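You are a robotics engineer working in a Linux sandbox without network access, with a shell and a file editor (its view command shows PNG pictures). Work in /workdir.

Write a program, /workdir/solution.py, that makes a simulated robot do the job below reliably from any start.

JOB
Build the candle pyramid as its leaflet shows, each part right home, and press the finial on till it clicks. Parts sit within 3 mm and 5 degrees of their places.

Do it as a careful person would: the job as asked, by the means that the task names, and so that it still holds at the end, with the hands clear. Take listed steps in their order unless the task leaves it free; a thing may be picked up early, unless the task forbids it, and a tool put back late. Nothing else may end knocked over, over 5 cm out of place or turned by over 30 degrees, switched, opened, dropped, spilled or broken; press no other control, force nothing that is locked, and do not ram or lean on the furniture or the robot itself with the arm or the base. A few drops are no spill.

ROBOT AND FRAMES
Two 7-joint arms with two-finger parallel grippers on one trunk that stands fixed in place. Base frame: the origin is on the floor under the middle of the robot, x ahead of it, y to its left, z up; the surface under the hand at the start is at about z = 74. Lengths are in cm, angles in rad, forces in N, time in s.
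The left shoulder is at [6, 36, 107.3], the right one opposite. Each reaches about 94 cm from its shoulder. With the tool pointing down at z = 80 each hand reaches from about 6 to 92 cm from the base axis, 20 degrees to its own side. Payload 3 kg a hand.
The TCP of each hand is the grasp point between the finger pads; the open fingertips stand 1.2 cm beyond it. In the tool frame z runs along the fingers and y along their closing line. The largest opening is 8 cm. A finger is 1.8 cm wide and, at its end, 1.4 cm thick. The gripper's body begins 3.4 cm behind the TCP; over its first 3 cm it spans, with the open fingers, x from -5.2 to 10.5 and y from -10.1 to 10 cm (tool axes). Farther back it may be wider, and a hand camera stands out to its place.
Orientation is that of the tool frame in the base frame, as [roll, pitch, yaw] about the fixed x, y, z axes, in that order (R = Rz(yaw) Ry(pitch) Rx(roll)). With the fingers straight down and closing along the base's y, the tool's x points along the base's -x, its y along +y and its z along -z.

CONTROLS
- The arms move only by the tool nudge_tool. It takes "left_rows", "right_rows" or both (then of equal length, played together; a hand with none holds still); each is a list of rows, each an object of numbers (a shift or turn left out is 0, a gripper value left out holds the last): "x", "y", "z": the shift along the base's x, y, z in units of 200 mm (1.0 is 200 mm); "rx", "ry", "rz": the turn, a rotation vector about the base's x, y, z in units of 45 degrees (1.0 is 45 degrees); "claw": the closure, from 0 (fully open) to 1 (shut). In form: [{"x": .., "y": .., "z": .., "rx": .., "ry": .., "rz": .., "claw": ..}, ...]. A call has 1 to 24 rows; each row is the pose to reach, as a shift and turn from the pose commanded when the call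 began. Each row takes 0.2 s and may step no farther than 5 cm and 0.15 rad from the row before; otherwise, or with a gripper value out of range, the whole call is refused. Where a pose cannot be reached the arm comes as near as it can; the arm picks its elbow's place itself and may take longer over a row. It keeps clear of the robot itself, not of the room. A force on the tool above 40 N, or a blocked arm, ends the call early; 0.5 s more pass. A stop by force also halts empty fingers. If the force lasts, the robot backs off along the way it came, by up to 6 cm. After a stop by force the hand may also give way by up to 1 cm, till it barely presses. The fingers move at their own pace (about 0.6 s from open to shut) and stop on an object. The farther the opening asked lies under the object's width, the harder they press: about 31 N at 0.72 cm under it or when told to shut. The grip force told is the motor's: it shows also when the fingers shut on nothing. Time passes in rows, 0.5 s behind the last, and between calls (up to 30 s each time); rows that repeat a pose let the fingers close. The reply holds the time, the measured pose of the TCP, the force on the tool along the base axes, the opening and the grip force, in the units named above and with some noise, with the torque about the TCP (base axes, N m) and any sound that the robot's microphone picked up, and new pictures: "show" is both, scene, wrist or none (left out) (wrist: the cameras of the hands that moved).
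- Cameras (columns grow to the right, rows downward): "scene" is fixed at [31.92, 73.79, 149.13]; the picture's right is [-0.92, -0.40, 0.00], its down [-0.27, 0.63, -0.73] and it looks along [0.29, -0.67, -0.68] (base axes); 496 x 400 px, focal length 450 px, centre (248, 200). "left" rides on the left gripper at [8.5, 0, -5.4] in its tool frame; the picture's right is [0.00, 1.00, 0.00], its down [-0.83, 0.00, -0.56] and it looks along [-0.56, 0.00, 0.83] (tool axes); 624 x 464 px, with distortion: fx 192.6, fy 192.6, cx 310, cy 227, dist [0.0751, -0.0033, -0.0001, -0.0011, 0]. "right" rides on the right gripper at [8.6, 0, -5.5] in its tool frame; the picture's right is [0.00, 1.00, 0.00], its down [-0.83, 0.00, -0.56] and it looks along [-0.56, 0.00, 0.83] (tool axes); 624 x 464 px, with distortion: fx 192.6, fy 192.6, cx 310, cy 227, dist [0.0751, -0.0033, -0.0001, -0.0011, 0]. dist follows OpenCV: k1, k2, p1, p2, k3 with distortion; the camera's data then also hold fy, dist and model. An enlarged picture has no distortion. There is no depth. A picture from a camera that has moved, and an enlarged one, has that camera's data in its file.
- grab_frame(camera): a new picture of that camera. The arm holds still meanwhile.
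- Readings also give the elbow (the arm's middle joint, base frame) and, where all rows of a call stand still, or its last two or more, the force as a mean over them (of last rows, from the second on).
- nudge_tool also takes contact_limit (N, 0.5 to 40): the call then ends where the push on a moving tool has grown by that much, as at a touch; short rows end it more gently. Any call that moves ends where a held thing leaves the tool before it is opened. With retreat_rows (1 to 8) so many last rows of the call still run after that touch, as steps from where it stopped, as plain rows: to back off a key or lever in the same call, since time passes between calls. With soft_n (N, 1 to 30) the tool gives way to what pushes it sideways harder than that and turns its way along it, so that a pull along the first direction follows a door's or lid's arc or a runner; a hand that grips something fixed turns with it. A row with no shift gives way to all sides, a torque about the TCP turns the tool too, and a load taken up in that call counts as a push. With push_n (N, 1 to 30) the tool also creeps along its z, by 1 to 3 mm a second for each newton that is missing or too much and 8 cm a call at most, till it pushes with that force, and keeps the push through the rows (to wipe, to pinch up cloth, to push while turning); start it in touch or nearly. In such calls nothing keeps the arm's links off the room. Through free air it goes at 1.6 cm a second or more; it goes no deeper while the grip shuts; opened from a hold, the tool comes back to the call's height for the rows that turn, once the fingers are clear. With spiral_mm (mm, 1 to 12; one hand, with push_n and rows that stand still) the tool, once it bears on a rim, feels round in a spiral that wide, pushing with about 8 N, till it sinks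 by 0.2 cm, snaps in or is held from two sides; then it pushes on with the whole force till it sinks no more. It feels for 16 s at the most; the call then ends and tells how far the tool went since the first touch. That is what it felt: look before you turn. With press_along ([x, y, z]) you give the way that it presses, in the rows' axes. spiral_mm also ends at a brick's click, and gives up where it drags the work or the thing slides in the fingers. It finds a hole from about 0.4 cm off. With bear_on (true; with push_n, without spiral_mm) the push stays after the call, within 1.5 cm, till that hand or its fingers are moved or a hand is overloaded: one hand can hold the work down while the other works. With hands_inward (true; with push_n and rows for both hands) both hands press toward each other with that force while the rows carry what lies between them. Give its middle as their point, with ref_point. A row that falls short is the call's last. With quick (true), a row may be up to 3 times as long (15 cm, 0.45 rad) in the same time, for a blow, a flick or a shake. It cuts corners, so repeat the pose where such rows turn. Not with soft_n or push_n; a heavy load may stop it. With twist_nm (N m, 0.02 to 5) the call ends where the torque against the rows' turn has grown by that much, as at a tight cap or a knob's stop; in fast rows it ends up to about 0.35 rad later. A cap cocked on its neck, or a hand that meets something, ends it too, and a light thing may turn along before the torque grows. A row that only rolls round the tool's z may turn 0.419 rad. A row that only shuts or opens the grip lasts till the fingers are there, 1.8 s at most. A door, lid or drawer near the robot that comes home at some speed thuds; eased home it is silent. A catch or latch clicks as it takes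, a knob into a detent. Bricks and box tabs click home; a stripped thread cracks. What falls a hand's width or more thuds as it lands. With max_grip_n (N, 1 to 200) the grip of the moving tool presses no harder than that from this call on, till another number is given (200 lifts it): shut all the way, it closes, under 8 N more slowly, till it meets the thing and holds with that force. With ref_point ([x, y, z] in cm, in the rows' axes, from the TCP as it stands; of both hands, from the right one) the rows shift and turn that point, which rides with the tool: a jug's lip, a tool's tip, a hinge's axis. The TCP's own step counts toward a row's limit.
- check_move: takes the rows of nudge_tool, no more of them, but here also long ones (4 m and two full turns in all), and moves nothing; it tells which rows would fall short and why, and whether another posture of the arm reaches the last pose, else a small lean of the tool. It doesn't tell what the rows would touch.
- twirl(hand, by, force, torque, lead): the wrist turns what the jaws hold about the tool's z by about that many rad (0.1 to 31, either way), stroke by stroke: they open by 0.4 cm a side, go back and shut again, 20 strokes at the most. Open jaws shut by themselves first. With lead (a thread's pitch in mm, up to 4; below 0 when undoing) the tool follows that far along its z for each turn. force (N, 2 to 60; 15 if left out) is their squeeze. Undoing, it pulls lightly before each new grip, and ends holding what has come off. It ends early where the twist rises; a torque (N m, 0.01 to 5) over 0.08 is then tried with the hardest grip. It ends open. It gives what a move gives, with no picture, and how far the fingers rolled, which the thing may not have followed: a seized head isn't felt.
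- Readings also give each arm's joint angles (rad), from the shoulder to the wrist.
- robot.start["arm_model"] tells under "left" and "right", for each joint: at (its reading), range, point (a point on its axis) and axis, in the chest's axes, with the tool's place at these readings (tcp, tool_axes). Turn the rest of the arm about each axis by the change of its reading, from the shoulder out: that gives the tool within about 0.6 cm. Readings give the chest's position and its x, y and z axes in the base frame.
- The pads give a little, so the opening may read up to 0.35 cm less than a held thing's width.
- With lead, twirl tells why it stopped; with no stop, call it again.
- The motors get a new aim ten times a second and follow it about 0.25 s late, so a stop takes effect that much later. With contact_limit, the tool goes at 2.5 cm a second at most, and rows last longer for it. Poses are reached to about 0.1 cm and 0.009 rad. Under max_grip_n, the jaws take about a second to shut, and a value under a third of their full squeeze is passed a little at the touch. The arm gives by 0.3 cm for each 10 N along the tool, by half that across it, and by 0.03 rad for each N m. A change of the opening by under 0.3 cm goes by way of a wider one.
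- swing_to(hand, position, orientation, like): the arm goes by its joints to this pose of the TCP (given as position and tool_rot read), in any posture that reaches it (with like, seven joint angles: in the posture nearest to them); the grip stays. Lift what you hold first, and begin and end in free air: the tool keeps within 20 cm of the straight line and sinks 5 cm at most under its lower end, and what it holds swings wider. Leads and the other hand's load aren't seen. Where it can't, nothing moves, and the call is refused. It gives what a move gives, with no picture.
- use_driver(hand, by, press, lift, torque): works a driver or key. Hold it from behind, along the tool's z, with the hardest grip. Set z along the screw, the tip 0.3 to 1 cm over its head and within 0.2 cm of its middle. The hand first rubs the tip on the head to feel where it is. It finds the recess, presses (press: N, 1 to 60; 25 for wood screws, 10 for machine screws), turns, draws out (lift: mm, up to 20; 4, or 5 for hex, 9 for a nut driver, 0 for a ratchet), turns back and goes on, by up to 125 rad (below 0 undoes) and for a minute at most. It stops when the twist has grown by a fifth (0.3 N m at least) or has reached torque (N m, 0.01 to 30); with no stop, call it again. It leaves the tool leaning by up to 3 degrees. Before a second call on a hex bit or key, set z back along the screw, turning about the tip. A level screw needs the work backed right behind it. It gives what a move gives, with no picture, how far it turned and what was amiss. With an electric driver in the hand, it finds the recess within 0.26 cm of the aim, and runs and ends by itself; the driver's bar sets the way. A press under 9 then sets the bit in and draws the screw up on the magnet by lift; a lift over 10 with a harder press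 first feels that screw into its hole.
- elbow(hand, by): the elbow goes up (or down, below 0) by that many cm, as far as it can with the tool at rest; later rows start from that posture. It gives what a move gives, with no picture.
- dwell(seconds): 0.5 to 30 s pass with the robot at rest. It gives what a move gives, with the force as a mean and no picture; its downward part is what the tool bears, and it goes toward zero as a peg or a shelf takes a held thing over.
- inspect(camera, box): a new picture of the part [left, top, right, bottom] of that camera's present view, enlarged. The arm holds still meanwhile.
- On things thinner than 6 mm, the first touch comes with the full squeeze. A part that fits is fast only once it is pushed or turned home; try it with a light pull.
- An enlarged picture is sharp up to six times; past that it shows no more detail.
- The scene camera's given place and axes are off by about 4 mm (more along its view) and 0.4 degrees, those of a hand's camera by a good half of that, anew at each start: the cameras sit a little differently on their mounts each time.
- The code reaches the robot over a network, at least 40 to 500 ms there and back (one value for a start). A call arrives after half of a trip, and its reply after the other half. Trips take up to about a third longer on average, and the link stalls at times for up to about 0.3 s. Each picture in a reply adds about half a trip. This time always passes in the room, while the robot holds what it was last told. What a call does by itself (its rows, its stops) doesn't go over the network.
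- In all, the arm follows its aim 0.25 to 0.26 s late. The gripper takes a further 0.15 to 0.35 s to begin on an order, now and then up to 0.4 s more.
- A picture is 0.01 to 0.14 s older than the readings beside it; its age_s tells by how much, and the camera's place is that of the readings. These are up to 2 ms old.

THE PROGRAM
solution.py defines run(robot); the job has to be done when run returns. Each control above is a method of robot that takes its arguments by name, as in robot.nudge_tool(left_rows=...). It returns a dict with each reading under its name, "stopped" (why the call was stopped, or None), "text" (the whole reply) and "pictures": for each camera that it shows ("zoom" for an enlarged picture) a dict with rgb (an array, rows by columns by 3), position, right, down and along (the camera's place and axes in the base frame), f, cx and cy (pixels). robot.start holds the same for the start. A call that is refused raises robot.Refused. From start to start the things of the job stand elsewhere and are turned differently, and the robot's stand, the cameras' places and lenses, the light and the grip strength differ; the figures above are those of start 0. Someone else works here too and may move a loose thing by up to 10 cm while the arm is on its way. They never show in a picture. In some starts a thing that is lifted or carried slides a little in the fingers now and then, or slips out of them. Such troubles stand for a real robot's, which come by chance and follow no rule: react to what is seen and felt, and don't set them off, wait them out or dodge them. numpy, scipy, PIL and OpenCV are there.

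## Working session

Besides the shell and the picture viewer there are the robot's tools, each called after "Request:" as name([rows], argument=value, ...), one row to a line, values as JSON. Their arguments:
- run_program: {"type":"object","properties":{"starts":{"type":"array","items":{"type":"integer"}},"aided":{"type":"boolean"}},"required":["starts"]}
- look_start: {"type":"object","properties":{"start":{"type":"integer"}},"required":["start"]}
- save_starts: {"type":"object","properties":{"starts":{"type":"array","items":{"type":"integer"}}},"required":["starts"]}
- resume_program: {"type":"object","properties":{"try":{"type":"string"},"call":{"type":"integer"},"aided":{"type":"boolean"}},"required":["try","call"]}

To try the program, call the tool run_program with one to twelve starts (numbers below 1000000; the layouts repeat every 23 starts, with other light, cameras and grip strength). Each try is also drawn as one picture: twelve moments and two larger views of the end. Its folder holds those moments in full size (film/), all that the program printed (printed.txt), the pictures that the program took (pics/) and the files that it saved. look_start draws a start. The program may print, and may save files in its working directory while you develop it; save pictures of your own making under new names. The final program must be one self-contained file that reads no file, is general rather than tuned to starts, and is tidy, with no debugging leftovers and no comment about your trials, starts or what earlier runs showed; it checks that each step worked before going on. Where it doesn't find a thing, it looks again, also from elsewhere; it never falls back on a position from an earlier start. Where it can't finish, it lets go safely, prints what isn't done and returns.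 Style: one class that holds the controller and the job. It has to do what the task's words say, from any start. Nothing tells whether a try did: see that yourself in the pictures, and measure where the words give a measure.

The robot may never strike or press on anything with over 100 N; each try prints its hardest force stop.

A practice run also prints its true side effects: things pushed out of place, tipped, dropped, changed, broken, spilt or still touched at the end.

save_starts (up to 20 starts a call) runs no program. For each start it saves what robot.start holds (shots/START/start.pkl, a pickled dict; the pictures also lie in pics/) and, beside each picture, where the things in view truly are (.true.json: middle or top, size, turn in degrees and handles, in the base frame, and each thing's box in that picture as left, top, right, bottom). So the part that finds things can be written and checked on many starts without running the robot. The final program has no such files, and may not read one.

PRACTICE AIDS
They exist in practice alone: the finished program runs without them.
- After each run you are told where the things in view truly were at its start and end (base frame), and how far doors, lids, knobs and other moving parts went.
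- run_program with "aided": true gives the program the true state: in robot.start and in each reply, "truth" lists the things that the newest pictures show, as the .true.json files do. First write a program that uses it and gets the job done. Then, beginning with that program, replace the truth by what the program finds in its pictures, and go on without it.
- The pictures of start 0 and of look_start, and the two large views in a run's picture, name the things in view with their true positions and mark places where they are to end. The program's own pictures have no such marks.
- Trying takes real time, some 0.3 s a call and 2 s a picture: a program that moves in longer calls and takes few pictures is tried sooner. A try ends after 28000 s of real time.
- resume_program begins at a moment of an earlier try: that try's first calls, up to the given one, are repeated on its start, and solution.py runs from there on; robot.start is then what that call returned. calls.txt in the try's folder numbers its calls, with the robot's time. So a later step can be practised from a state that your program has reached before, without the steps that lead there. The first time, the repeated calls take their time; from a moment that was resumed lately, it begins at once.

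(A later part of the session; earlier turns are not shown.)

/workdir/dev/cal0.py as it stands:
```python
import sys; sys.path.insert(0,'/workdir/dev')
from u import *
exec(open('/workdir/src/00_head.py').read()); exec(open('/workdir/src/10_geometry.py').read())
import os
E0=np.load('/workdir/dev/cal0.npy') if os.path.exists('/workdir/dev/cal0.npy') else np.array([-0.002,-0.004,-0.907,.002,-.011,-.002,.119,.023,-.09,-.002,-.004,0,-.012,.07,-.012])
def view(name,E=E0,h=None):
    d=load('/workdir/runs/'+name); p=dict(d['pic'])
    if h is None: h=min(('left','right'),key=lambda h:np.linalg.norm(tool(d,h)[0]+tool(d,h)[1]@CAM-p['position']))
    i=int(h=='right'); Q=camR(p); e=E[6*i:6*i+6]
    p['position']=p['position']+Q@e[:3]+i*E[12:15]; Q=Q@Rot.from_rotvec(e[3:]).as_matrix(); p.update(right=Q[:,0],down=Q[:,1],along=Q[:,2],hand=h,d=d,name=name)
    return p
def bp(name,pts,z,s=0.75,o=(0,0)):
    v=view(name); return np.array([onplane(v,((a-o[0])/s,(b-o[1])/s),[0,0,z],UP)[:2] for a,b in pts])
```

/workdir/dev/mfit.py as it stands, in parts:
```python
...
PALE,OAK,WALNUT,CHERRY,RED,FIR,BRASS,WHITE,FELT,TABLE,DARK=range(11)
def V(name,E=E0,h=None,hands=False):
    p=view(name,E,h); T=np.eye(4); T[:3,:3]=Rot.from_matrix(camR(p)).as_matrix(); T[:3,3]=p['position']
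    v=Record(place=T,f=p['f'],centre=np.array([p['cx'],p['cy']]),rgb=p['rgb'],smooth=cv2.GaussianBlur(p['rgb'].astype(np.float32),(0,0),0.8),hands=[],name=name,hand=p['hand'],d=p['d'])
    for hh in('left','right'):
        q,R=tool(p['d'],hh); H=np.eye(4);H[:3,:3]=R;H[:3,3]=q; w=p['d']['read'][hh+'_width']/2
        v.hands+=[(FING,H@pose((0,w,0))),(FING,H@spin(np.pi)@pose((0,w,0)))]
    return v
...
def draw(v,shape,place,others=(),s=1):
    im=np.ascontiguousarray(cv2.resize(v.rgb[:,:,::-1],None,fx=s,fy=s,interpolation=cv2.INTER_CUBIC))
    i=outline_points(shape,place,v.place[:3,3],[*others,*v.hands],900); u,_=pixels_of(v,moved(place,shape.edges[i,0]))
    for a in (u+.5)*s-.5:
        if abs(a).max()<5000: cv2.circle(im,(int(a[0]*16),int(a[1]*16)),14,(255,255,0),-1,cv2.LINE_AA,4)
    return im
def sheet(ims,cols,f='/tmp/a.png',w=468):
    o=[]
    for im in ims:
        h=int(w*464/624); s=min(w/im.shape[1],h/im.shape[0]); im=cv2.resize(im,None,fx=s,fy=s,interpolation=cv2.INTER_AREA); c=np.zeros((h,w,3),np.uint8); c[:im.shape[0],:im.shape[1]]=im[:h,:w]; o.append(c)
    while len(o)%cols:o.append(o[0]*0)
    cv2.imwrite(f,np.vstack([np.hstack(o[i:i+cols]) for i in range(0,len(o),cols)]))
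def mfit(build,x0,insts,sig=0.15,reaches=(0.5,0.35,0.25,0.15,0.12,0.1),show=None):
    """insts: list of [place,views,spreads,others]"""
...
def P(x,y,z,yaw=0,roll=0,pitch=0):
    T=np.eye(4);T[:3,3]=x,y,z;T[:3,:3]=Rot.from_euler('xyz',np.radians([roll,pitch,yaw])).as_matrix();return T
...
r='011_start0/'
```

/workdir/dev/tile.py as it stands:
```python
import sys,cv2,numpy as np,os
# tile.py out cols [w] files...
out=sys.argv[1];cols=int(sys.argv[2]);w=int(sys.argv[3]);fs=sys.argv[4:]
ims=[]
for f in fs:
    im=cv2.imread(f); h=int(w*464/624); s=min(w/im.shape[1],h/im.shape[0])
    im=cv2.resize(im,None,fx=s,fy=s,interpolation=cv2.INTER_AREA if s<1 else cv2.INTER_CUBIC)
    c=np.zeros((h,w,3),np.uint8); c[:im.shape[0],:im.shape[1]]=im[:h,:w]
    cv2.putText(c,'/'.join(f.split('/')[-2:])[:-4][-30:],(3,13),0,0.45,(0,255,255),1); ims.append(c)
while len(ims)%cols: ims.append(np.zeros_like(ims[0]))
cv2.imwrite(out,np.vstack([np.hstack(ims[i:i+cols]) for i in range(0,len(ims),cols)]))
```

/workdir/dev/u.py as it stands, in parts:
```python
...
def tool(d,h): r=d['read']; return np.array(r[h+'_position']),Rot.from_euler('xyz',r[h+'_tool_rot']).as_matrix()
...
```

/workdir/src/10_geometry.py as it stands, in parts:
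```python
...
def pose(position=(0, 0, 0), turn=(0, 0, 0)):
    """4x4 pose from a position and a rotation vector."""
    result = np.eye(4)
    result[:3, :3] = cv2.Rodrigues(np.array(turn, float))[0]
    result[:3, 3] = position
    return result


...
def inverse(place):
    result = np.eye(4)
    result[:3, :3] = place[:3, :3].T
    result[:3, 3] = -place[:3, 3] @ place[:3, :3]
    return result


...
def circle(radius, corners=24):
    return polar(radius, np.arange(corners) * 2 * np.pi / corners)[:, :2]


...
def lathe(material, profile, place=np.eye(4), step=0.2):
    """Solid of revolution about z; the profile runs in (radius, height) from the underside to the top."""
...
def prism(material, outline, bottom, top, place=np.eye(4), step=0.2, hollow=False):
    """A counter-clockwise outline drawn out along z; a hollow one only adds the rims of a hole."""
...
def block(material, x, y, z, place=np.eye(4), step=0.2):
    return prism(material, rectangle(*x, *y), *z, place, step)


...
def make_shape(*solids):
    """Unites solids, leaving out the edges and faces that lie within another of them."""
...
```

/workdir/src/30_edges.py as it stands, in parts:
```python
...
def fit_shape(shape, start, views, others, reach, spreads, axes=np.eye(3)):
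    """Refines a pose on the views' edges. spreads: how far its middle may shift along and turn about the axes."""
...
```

View /tmp/a.png

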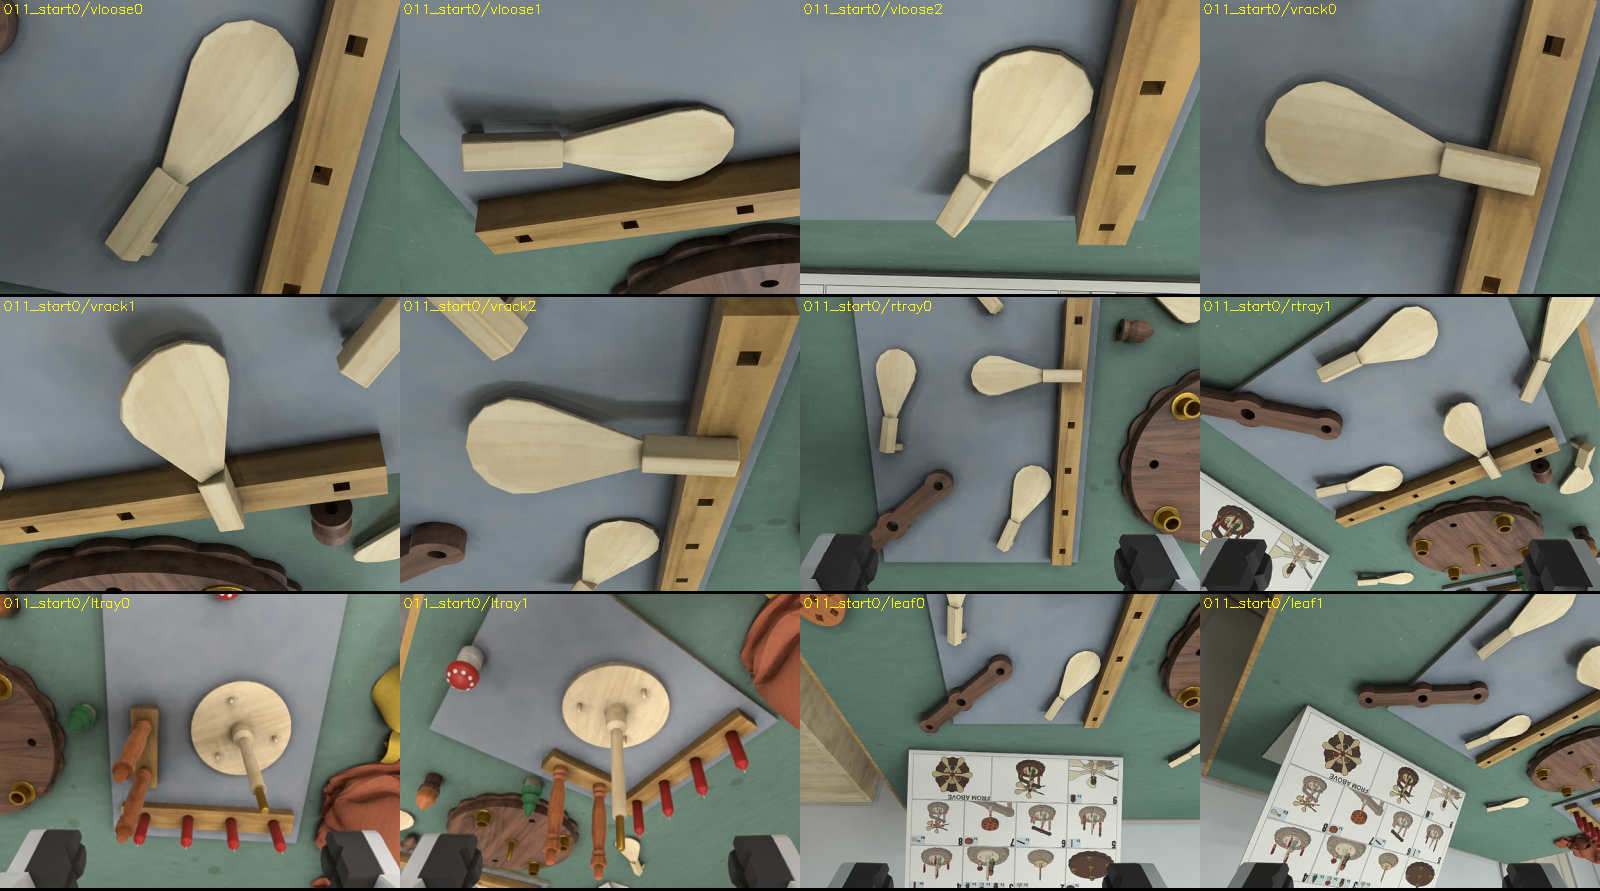

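```bash
cd /workdir && python dev/tile.py /tmp/a.png 3 520 runs/011_start0/{pillar_h0,pillar_h1,pillar_own,candle_h0,candle_h1,candle_own,toadh_h0,toadh_h1,toadh_own}.png; cat runs/011_start0/solution.py | sed -n '67,200p'; cat runs/011_start0/printed.txt | head -30
```

```text
        s.zoom(h,[max(0,u[0]-r*1.34),max(0,u[1]-r),min(624,u[0]+r*1.34),min(464,u[1]+r)],name)
def run(robot):
    c=Ctl2(robot)
    def up(h,z=104): c.go(h,[c.cmd[h][0][0],c.cmd[h][0][1],z])
    # right side things
    for n,T,r in(('hub',[60.1,-41.6,75],3.8),('bar',[73.9,-27.9,75.6],9.5),('vloose',[71.8,-12.4,75.6],6),('vrack',[56.2,-12.5,76.7],6),('fin',[51.5,-1.5,75],2.6)):
        for i,(yaw,tilt) in enumerate([(0.2,-0.35),(1.3,0.35),(-0.6 if T[1]<-20 else 0,0.4)]):
            c.look('right',T,25,yaw,tilt,f'{n}{i}',r)
        if n=='vrack':
            c.look('right',[64,-15,75],36,0,-0.3,'rtray0',17)
            c.look('right',[64,-15,75],38,1.0,0.2,'rtray1',17)
    c.go('right',[55,-22,106],down(0,0.45),hold=2); c.zoom('right',[170,90,450,298],'leaf0')
    c.go('right',[62,-42,106],down(0.7,0.45),hold=2); c.zoom('right',[170,90,450,298],'leaf1')
    c.go('right',[50,-30,106],down())
    for n,T,r,d in(('acorn',[51.1,17.4,76.6],3.4,22),('toad',[49.3,40,77.2],3.2,22),('tree',[63.1,23.9,77],3.8,24)):
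        for i,(yaw,tilt) in enumerate([(0,-0.1),(0.1,0.55),(-0.6,0.5)]):
            c.look('left',T,d,yaw,tilt,f'{n}{i}',r)
        up('left',100)
    c.look('left',[66,10,77],26,-0.3,0.6,'base0',8)
    c.at('left',[60.2,15.8,77],2.5,'cup0')
    up('left',104)
    c.look('left',[66,38,76],38,0,-0.2,'ltray0',17)
    c.look('left',[66,38,76],40,-1.0,0.2,'ltray1',17)
    for i,(yaw,tilt) in enumerate([(-0.8,0.6),(0.3,0.6)]):
        c.look('left',[65,38,83],30,yaw,tilt,f'tt{i}')
        c.at('left',[64.7,42.2,77.5],5.5,f'ttlo{i}'); c.at('left',[64.7,42.2,88],5,f'tthi{i}')
    up('left',106)
    # lifts, watched by the right camera
    S=np.array([52,12,102.])
    def show(n,T,claw,dz,r,turns=((0,0),)):
        c.go('left',[T[0],T[1],104],down(),claw=claw)
        c.go('left',T,hold=1); c.go('left',claw=1.0,hold=3)
        print(n,'width',c.last['left_width'],c.last['left_gripper_force'],c.last['left_force'])
        c.go('left',[T[0],T[1],T[2]+1],step=0.5,hold=2); print(c.last['left_force'])
        c.go('left',[T[0],T[1],108]); c.go('left',S+[0,0,6])
        for i,(yaw,tilt) in enumerate(turns):
            c.go('left',S+[0,0,6],down(yaw,tilt),hold=2)
            P=S+[0,0,6]+down(yaw,tilt)[:,2]*dz
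            c.at('right',P,r,f'{n}_h{i}')
            if i==0: c.at('left',P,r*0.8,f'{n}_own')
        c.go('left',[T[0],T[1],108],down()); c.go('left',[T[0],T[1],T[2]+3],hold=1)
        c.go('left',[T[0],T[1],T[2]-0.3],step=0.5,contact_limit=6)
        print(c.last['text'].split('right_elbow')[1][:300],c.last['left_position'],c.last['left_force'])
        c.go('left',claw=claw,hold=3); up('left',106)
    c.go('right',[52,-8,106],down(np.pi/2,0)); c.go('right',[52,-8,105],down(np.pi/2,0.97),hold=2)
    show('pillar',[63.8,31.2,87],0.5,5.5,8,((0,0),(-1.57,0)))
    show('candle',[77.3,46.9,79.7],0.5,1.7,4,((0,0),(-1.57,0.9)))
    show('toadh',[49.3,40,78.5],0.3,1.5,3.5,((0,0),(-1.57,1.0)))
pillar width 1.71 30.8 [0.9, 0.3, -0.1]
[0.5, -0.3, -0.5]
STOP stopped in row 7 (left hand): the force on the tool changed by as much as was asked; the commanded pose now lies on the row's line, as far along as the tool got
: [25.53, -62.23, 110.34]
left joints allow a turn about the tool's z of: [3.665, -2.618]
chest position: [-0.02, -0.01, 107.31]
chest axes: [[1.0, 0.0, 0.0], [0.0, 1.0, 0.0], [0.0, 0.0, 1.0]]
stopped in row 7 (left hand): the force on the tool changed by as much as was asked; the commanded pose now [63.8, 31.21, 86.95] [-0.7, 0.6, 0.5]
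candle width 1.37 31.1 [0.0, -0.2, -0.2]
[0.0, 0.7, 0.2]
STOP stopped in row 6 (left hand): the force on the tool changed by as much as was asked; the commanded pose now lies on the row's line, as far along as the tool got
: [25.58, -62.12, 110.61]
left joints allow a turn about the tool's z of: [4.014, -1.92]
chest position: [-0.02, -0.01, 107.31]
chest axes: [[1.0, 0.0, 0.0], [0.0, 1.0, 0.0], [0.0, 0.0, 1.0]]
stopped in row 6 (left hand): the force on the tool changed by as much as was asked; the commanded pose now  [77.29, 46.96, 80.86] [-0.8, -0.2, -0.2]
toadh width 2.72 30.4 [-0.6, 0.1, -0.4]
[0.3, 0.3, -1.0]
STOP stopped in row 7 (left hand): the force on the tool changed by as much as was asked; the commanded pose now lies on the row's line, as far along as the tool got
: [25.14, -62.08, 110.75]
left joints allow a turn about the tool's z of: [4.363, -2.967]
chest position: [-0.02, -0.01, 107.31]
chest axes: [[1.0, 0.0, 0.0], [0.0, 1.0, 0.0], [0.0, 0.0, 1.0]]
stopped in row 7 (left hand): the force on the tool changed by as much as was asked; the commanded pose now [49.29, 39.93, 78.56] [-0.1, 0.5, 1.0]
```

View /tmp/a.png

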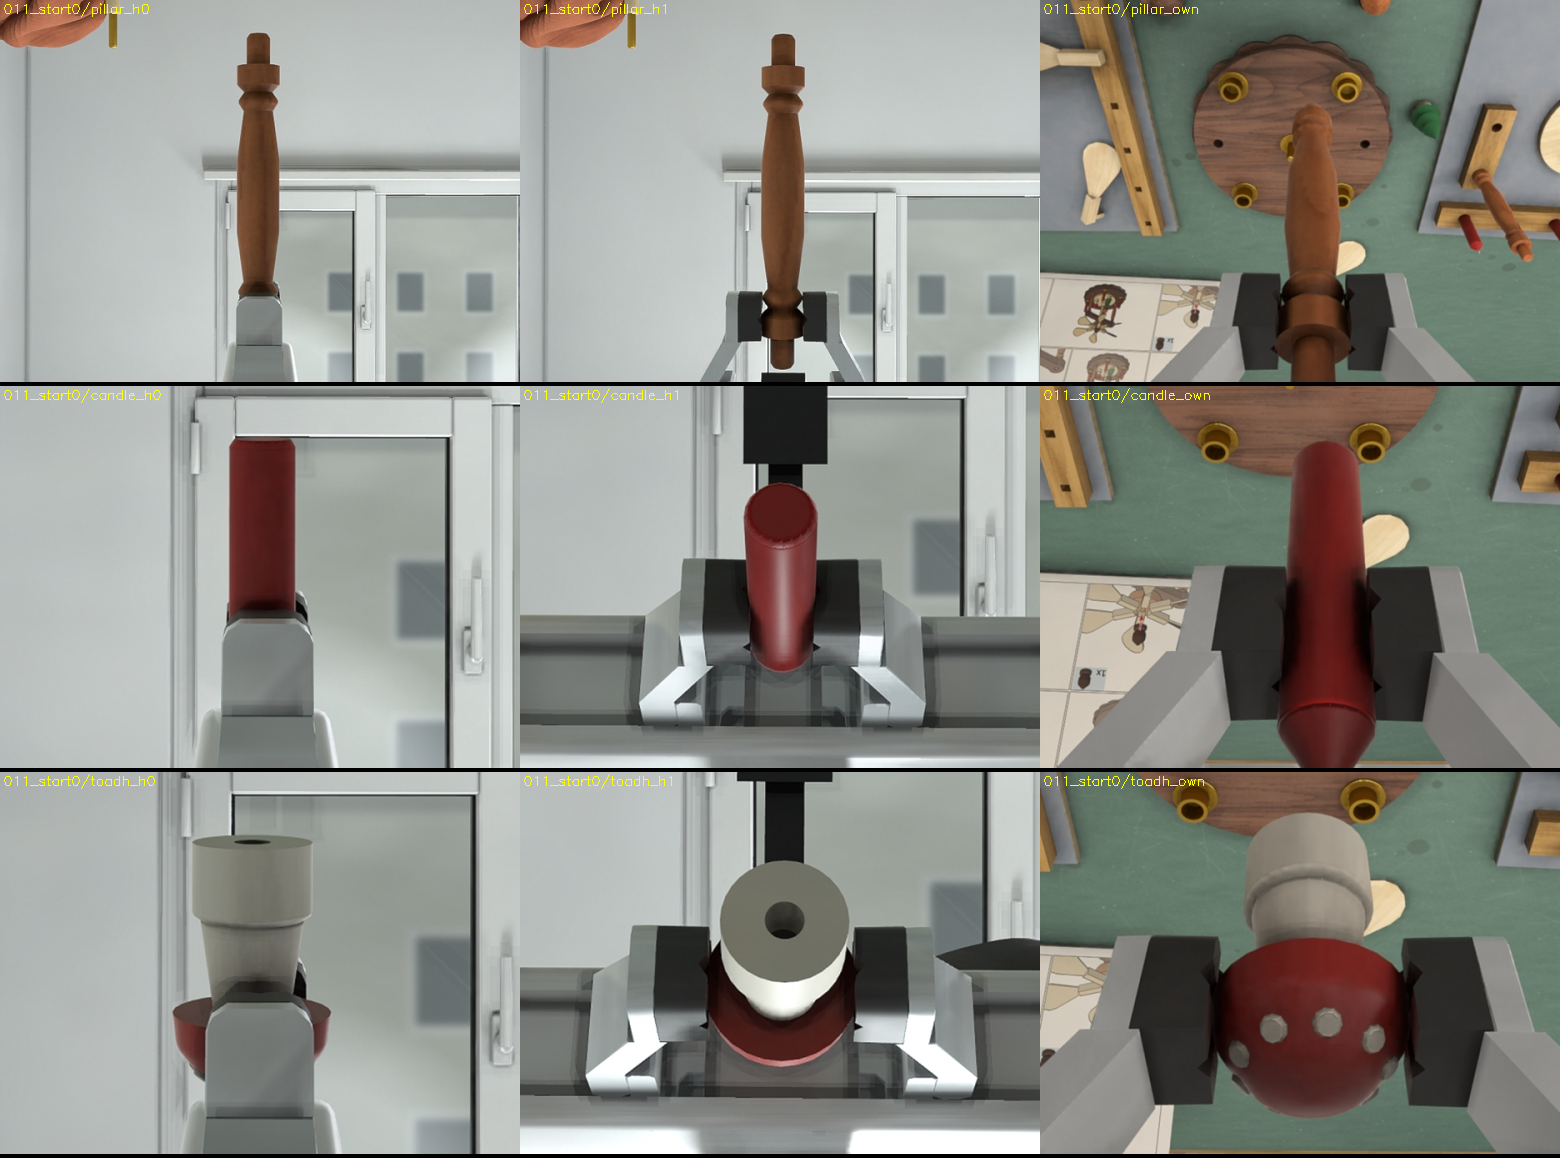

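View /workdir/runs/010_start0/leaf.png

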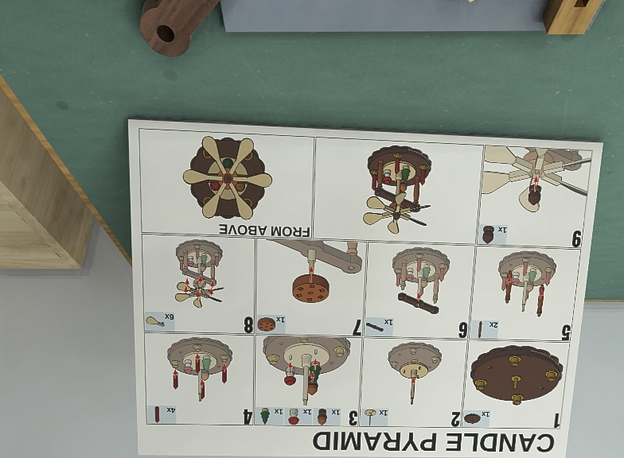

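```bash
cd /workdir && cat > /tmp/l.py <<'E'
import cv2,numpy as np
ims=[]
for s in range(12):
    im=cv2.imread(f'runs/010_start{s}/leaf.png')[::-1,::-1]
    ims.append(cv2.resize(im,(520,386),interpolation=cv2.INTER_AREA))
cv2.imwrite('/tmp/a.png',np.vstack([np.hstack(ims[i:i+4]) for i in range(0,12,4)]))
E
python /tmp/l.py; ls runs/00[3-8]*/ | head -80
```

```text
runs/003_start0/:
a.pkl
a.png
calls.txt
film
film.png
pics
printed.txt
solution.py
z0.pkl
z0.png
z1.pkl
z1.png

runs/004_start0/:
a.pkl
a.png
calls.txt
film
film.png
pics
printed.txt
solution.py
z00.pkl
z00.png
z01.pkl
z01.png
z10.pkl
z10.png
z11.pkl
z11.png

runs/005_start0/:
a.pkl
a.png
calls.txt
film
film.png
pics
printed.txt
solution.py
z00.pkl
z00.png
z01.pkl
z01.png
z02.pkl
z02.png
z10.pkl
z10.png
z11.pkl
z11.png
z12.pkl
z12.png
z20.pkl
z20.png
z21.pkl
z21.png
z22.pkl
z22.png

runs/006_start3/:
L.pkl
L.png
R.pkl
R.png
calls.txt
film
film.png
pics
printed.txt
solution.py

runs/007_start1/:
base_top.pkl
base_top.png
calls.txt
film
film.png
pics
printed.txt
```

View /tmp/a.png

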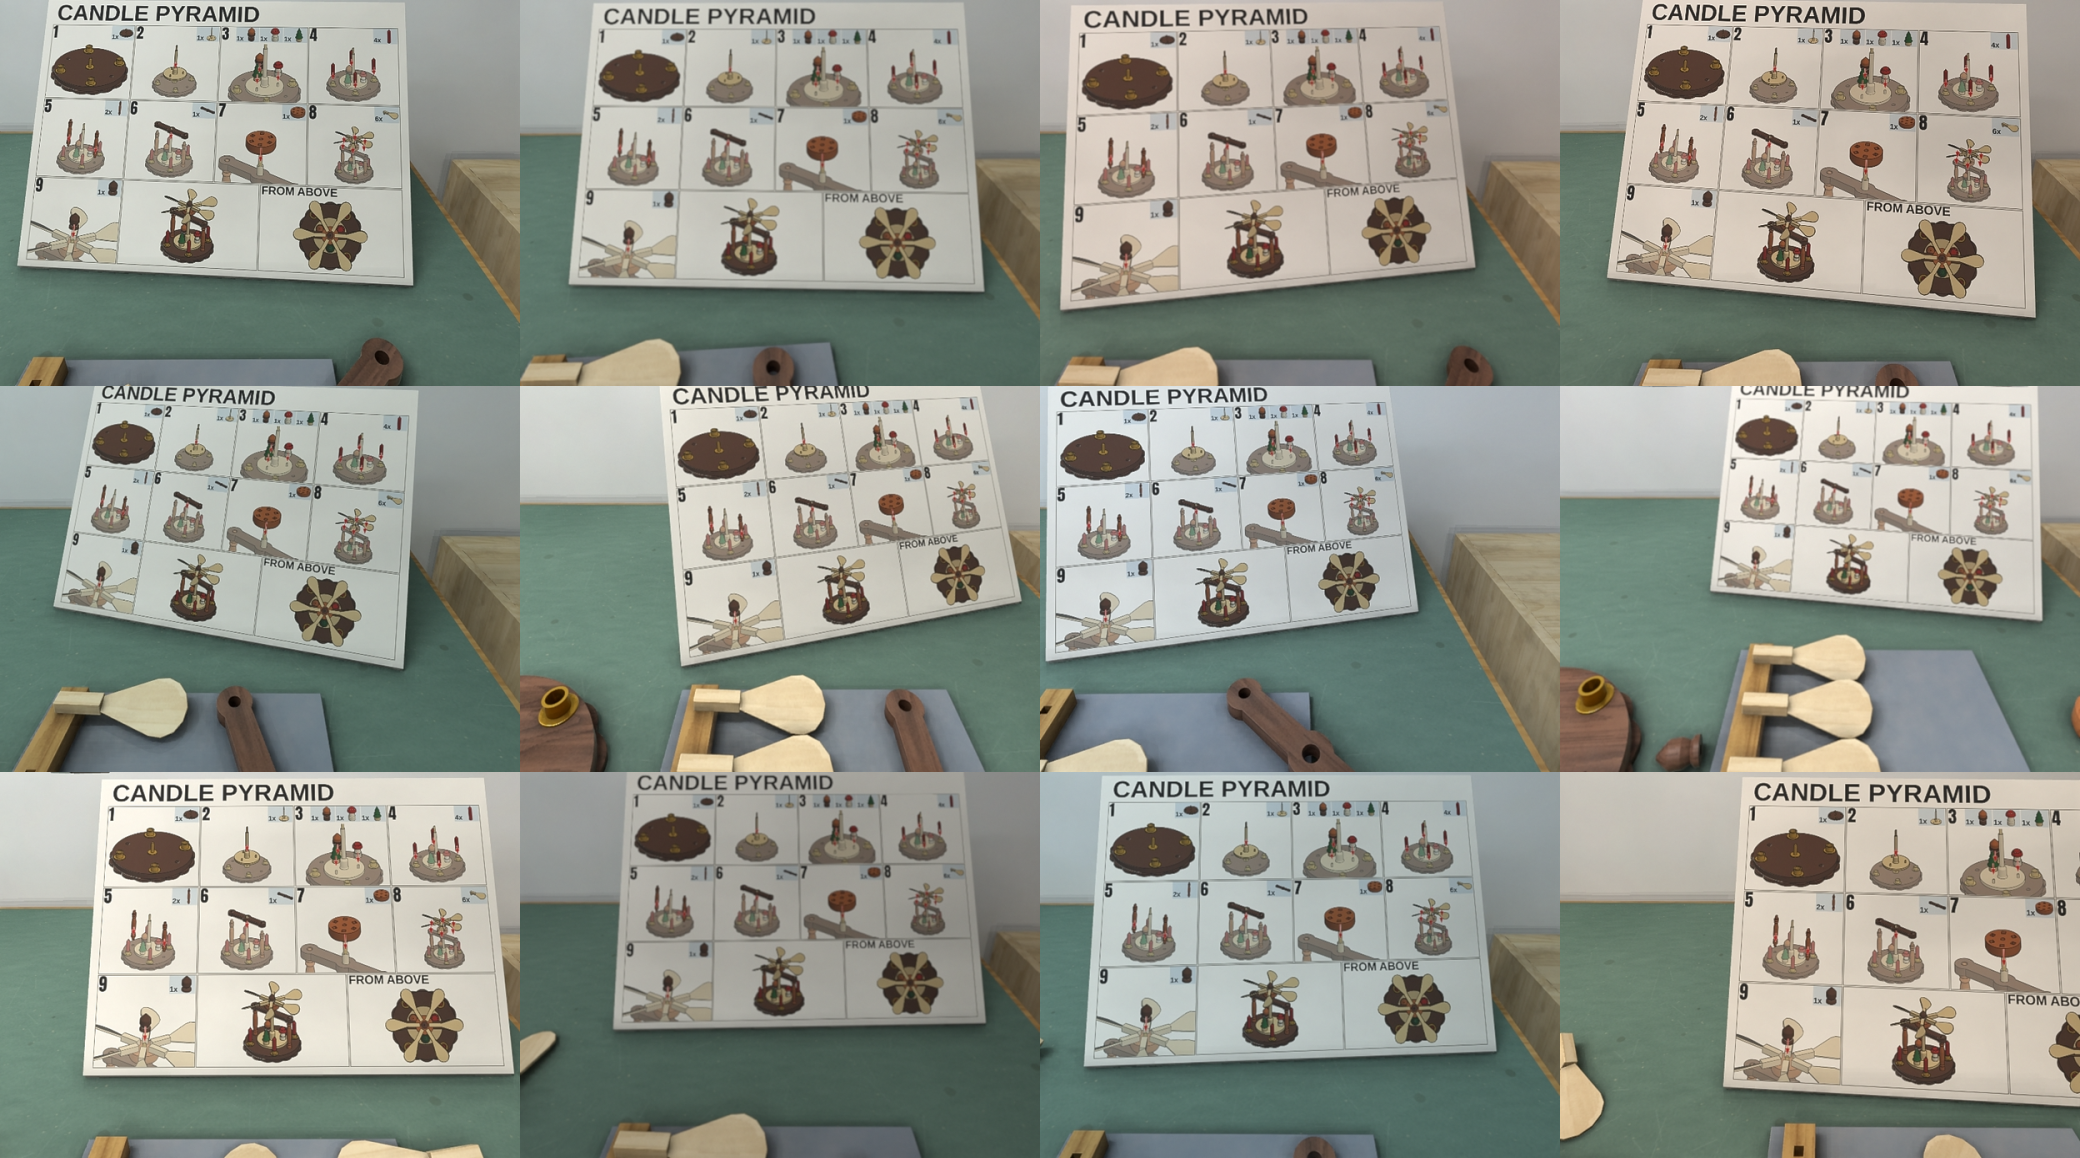

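```bash
cd /workdir && cat > /tmp/m.py <<'E'
exec(open('/workdir/dev/mfit.py').read())
np.set_printoptions(suppress=True,precision=3,linewidth=160)
def inhand(v,h='left'):
    q,R=tool(v.d,h); H=np.eye(4);H[:3,:3]=R;H[:3,3]=q; return H
def pillar(x):
    a=x
    return [lathe(CHERRY,[(0,0),(a[0]-.1,0),(a[0],.12),(a[0],a[1]),(a[2],a[1]),(a[2],a[3]),(a[4],a[5]),(a[6],a[7]),(a[8],a[9]),(a[10],a[11]),(a[12],a[13]),(a[14],a[15]),(a[16],a[17]),(a[18],a[19]),(a[20],a[21]),(a[22],a[23]),(a[2],a[24]),(a[2],a[25]),(a[26],a[25]),(a[26],a[27]-.12),(a[26]-.1,a[27]),(0,a[27])])]
x0=[.48,1.35,.9,2.15,.58,2.5,.82,2.9,.55,3.35,.85,5.,.9,6.9,.85,8.8,.55,10.4,.82,10.85,.58,11.25,.7,11.4,11.6,12.4,.48,13.7]
ins=[]
for n in('pillar_h0','pillar_h1'):
    v=V(r+n); H=inhand(v); 
    T=P(*(H[:3,3]-[0,0,12])); ins.append([T,[v],[.15,.15,.5,.02,.02,.001],[]])
x,sh,ims=mfit(pillar,x0,ins)
ims=[draw(I[1][0],sh,I[0],s=3)[:,700:1200] for I in ins]
def candle(a): return [lathe(RED,[(0,0),(a[0]-a[1],0),(a[0],a[1]),(a[0],a[2]),(a[3],a[4]),(0,a[4])])]
ins=[]
for n,m in(('candle_h0','candle_own'),):
    v=V(r+n); H=inhand(v); 
    T=P(*(H[:3,3]-[0,0,4.8])); ins.append([T,[v,V(r+m)],[.15,.15,.5,.02,.02,.001],[]])
v=V(r+'candle_h1'); T=inhand(v)@inverse(H)@T; ins.append([T,[v],[.1,.1,.1,.02,.02,.02],[]])
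x,sh,im2=mfit(candle,[.7,.1,5.4,.15,6.1],ins)
def toad(a): return [lathe(WHITE,[(0,0),(a[0],0),(a[0],a[1]),(a[2],a[3]),(a[4],a[5]),(0,a[5])]),lathe(RED,[(0,a[5]),(a[6],a[5]),(a[7],a[8]),(a[9],a[10]),(a[11],a[12]),(0,a[13])]),prism(WHITE,circle(a[14],12),0,1,hollow=True)]
v=V(r+'toadh_h0'); H=inhand(v); T=P(*(H[:3,3]-[0,0,3.6])); ins=[[T,[v,V(r+'toadh_own')],[.15,.15,.5,.02,.02,.001],[]]]
v=V(r+'toadh_h1'); ins.append([inhand(v)@inverse(H)@T,[v],[.1,.1,.1,.02,.02,.02],[]])
ins.append([P(49.256,40.104,74.9),[V(r+f'toad{i}') for i in range(3)],[.5,.5,.003,.002,.002,.001],[]])
x,sh,im3=mfit(toad,[1.1,1.4,.94,1.55,.78,3.05,1.45,1.4,3.5,1.12,4.05,.56,4.45,4.55,.35],ins)
sheet(im2+im3,3,'/tmp/b.png',520)
cv2.imwrite('/tmp/a.png',np.hstack(ims))
E
python /tmp/m.py
```

```text
x [0.484, 1.342, 0.885, 2.146, 0.569, 2.437, 0.849, 2.785, 0.607, 3.249, 0.85, 5.019, 0.896, 6.906, 0.846, 8.761, 0.597, 10.41, 0.843, 10.88, 0.574, 11.283, 0.701, 11.399, 11.531, 12.351, 0.479, 13.69]
 weak [(4, 0.05), (6, 0.06), (11, 0.14), (13, 0.15), (15, 0.14), (17, 0.05), (18, 0.06), (19, 0.05), (20, 0.1), (21, 0.08), (22, 0.13), (23, 0.13), (24, 0.05), (25, 0.05), (27, 0.06)]
 pose [52.077 12.2   96.058] [0.1 0.2 0. ] [0.81]
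 pose [51.877 11.971 96.127] [-0.1  0.2 -0. ] [0.77]
x [0.694, 0.085, 5.396, 0.191, 6.124]
 weak [(2, 0.08), (3, 0.08), (4, 0.1)]
 pose [ 51.984  12.314 103.425] [-0.2  0.2 -0. ] [0.89 0.51]
 pose [ 52.003   8.217 105.172] [ -0.1 -51.5 -89.5] [0.74]
x [1.099, 1.417, 0.949, 1.451, 0.694, 3.082, 1.445, 1.389, 3.561, 1.141, 4.046, 0.7, 4.403, 4.55, 0.349]
 weak [(8, 0.07), (9, 0.04), (10, 0.06), (13, 0.15)]
 pose [ 52.15   11.982 104.312] [-0.9 -0.   0. ] [0.71 0.64]
 pose [ 51.957   8.837 106.164] [ -1.4 -56.8 -89.5] [0.91]
 pose [49.261 40.104 74.9  ] [0. 0. 0.] [0.63 0.64 0.63]
```

View /tmp/a.png

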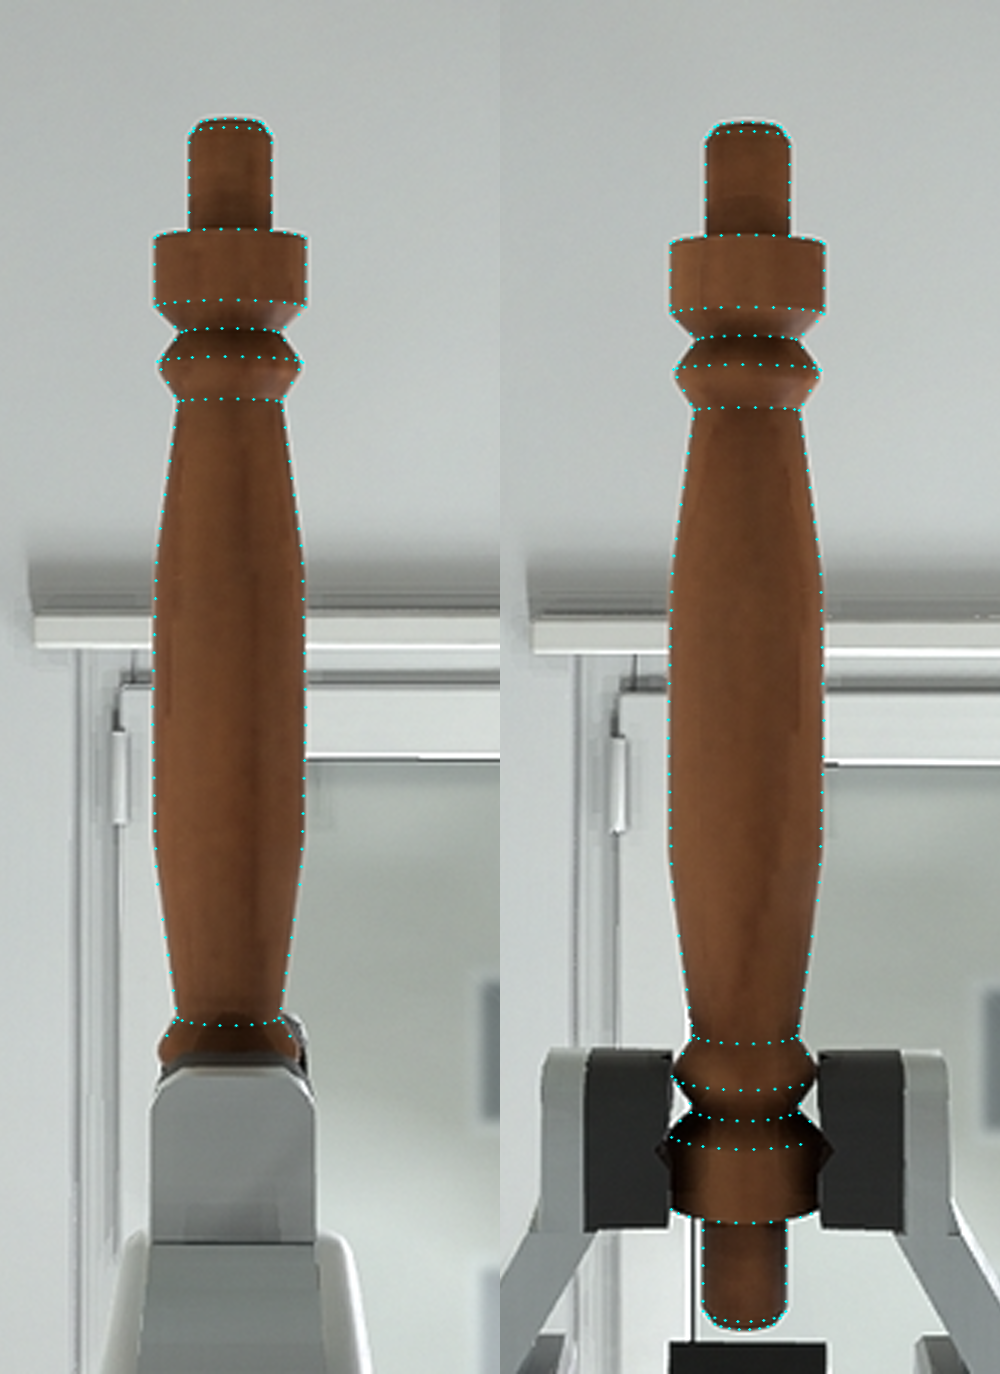

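View /tmp/b.png

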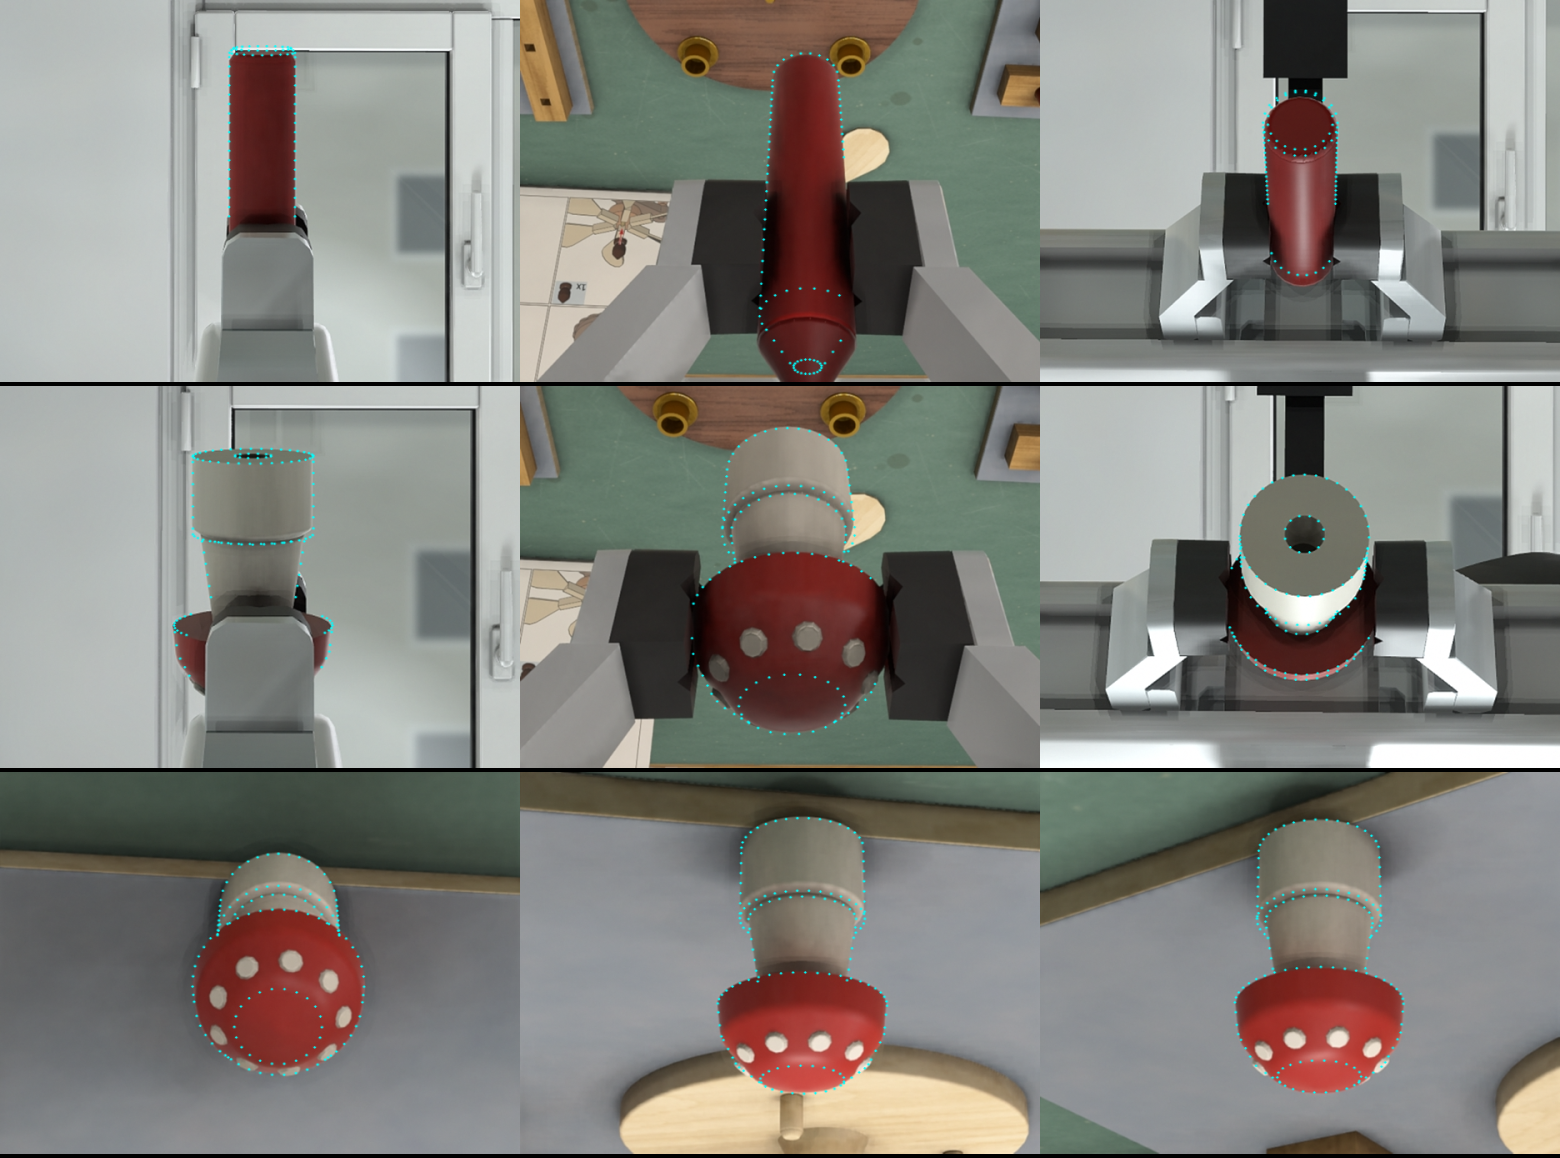

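```bash
cd /workdir
cat > /tmp/m.py <<'E'
exec(open('/workdir/dev/mfit.py').read())
np.set_printoptions(suppress=True,precision=3,linewidth=160)
pr=[(0,0),(.38,0),(.484,.12),(.484,1.34),(.885,1.34),(.885,2.15),(.57,2.43),(.85,2.79),(.6,3.25),(.85,5),(.896,6.845)]
pil=make_shape(lathe(CHERRY,pr+[(a,13.69-b) for a,b in pr[-2::-1]]))
can=make_shape(lathe(RED,[(0,0),(.6,0),(.694,.09),(.694,5.45),(.15,6.15),(0,6.15)]))
vs=[V(r+n) for n in('ltray0','ltray1','tthi0','tthi1','ttlo0','ttlo1')]
ims=[]
for sh,p in [(pil,(63.7,31.3,75)),(pil,(69.7,30.9,75)),(can,(76.2,30.5,74.9)),(can,(76.5,36,74.9)),(can,(76.9,41.5,74.9)),(can,(77.2,47,74.9))]:
    f=fit_shape(sh,P(*p),vs,[],.5,[.3,.3,.1,.02,.02,.001]); print(f.place[:3,3],f.place[:3,2],np.round(f.qualities,2))
# vane
def vane(a):
    tw=pose(turn=(a[0],0,0),position=(0,0,a[1]))
    half=[(a[2],a[3]),(a[4],a[5]),(a[6],a[7]),(a[8],a[9]),(a[10],a[11]),(a[12],a[13])]
    out=[(x,-y) for x,y in half]+[(a[14],0)]+half[::-1]
    return [block(PALE,(a[15],a[16]),(-a[17],a[17]),(0,a[18])),block(PALE,(-a[19],a[19]),(-a[19],a[19]),(-a[20],0.05)),prism(PALE,out,-a[21],a[21],tw)]
x0=[.663,.56,3.2,.6,7.2,1.95,8.1,2.15,9,1.95,9.8,1.4,10.2,.7,10.3,-.75,3.2,.56,1.12,.32,1.0,.15]
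ins=[[P(56.13,-7.4,76.4,-91,0,3),[V(r+f'vrack{i}') for i in range(3)],[.3,.3,.2,.05,.05,.1],[]]]
A=bp(r+'vloose0',[(125,250),(245,22)],75.6,400/624); print(A); yaw=np.degrees(np.arctan2(*(A[1]-A[0])[::-1]))
T=P(*A[0],75.6,yaw,-38)@pose((.6,0,-.56))
ins.append([T,[V(r+f'vloose{i}') for i in range(3)],[.5,.5,.5,.15,.15,.1],[]])
x,sh,ims=mfit(vane,x0,ins,sig=[.05]+[.2]*21)
sheet(ims,3,'/tmp/a.png',624)
E
python /tmp/m.py
```

```text
[63.721 31.247 75.059] [0.    0.003 1.   ] [0.54 0.63 0.74 0.   0.52 0.  ]
[69.72  30.889 75.065] [-0.003  0.004  1.   ] [0.47 0.7  0.73 0.   0.55 0.  ]
[76.231 30.463 75.033] [ 0.008 -0.002  1.   ] [0.55 0.56 0.42 0.   0.13 0.  ]
[76.555 35.972 75.083] [ 0.004 -0.     1.   ] [0.64 0.61 0.6  0.   0.35 0.61]
[76.877 41.479 75.064] [ 0.006 -0.003  1.   ] [0.59 0.59 0.51 0.44 0.47 0.47]
[77.189 46.963 75.068] [0.006 0.    1.   ] [0.6  0.61 0.   0.3  0.   0.24]
[[ 76.948 -14.518]
 [ 66.541 -11.57 ]]
x [0.569, 0.548, 3.126, 0.566, 7.264, 2.005, 8.269, 2.177, 9.046, 1.964, 9.724, 1.476, 10.141, 0.886, 10.333, -0.655, 3.14, 0.559, 1.152, 0.392, 0.934, 0.116]
 weak [(4, 0.1), (6, 0.07), (8, 0.07), (10, 0.06), (11, 0.05), (13, 0.06), (20, 0.07)]
 pose [56.063 -7.552 76.774] [ -2.6   3.3 -89.6] [0.73 0.55 0.72]
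 pose [ 76.177 -14.067  76.169] [-39.6   8.  156.4] [0.82 0.77 0.74]
```

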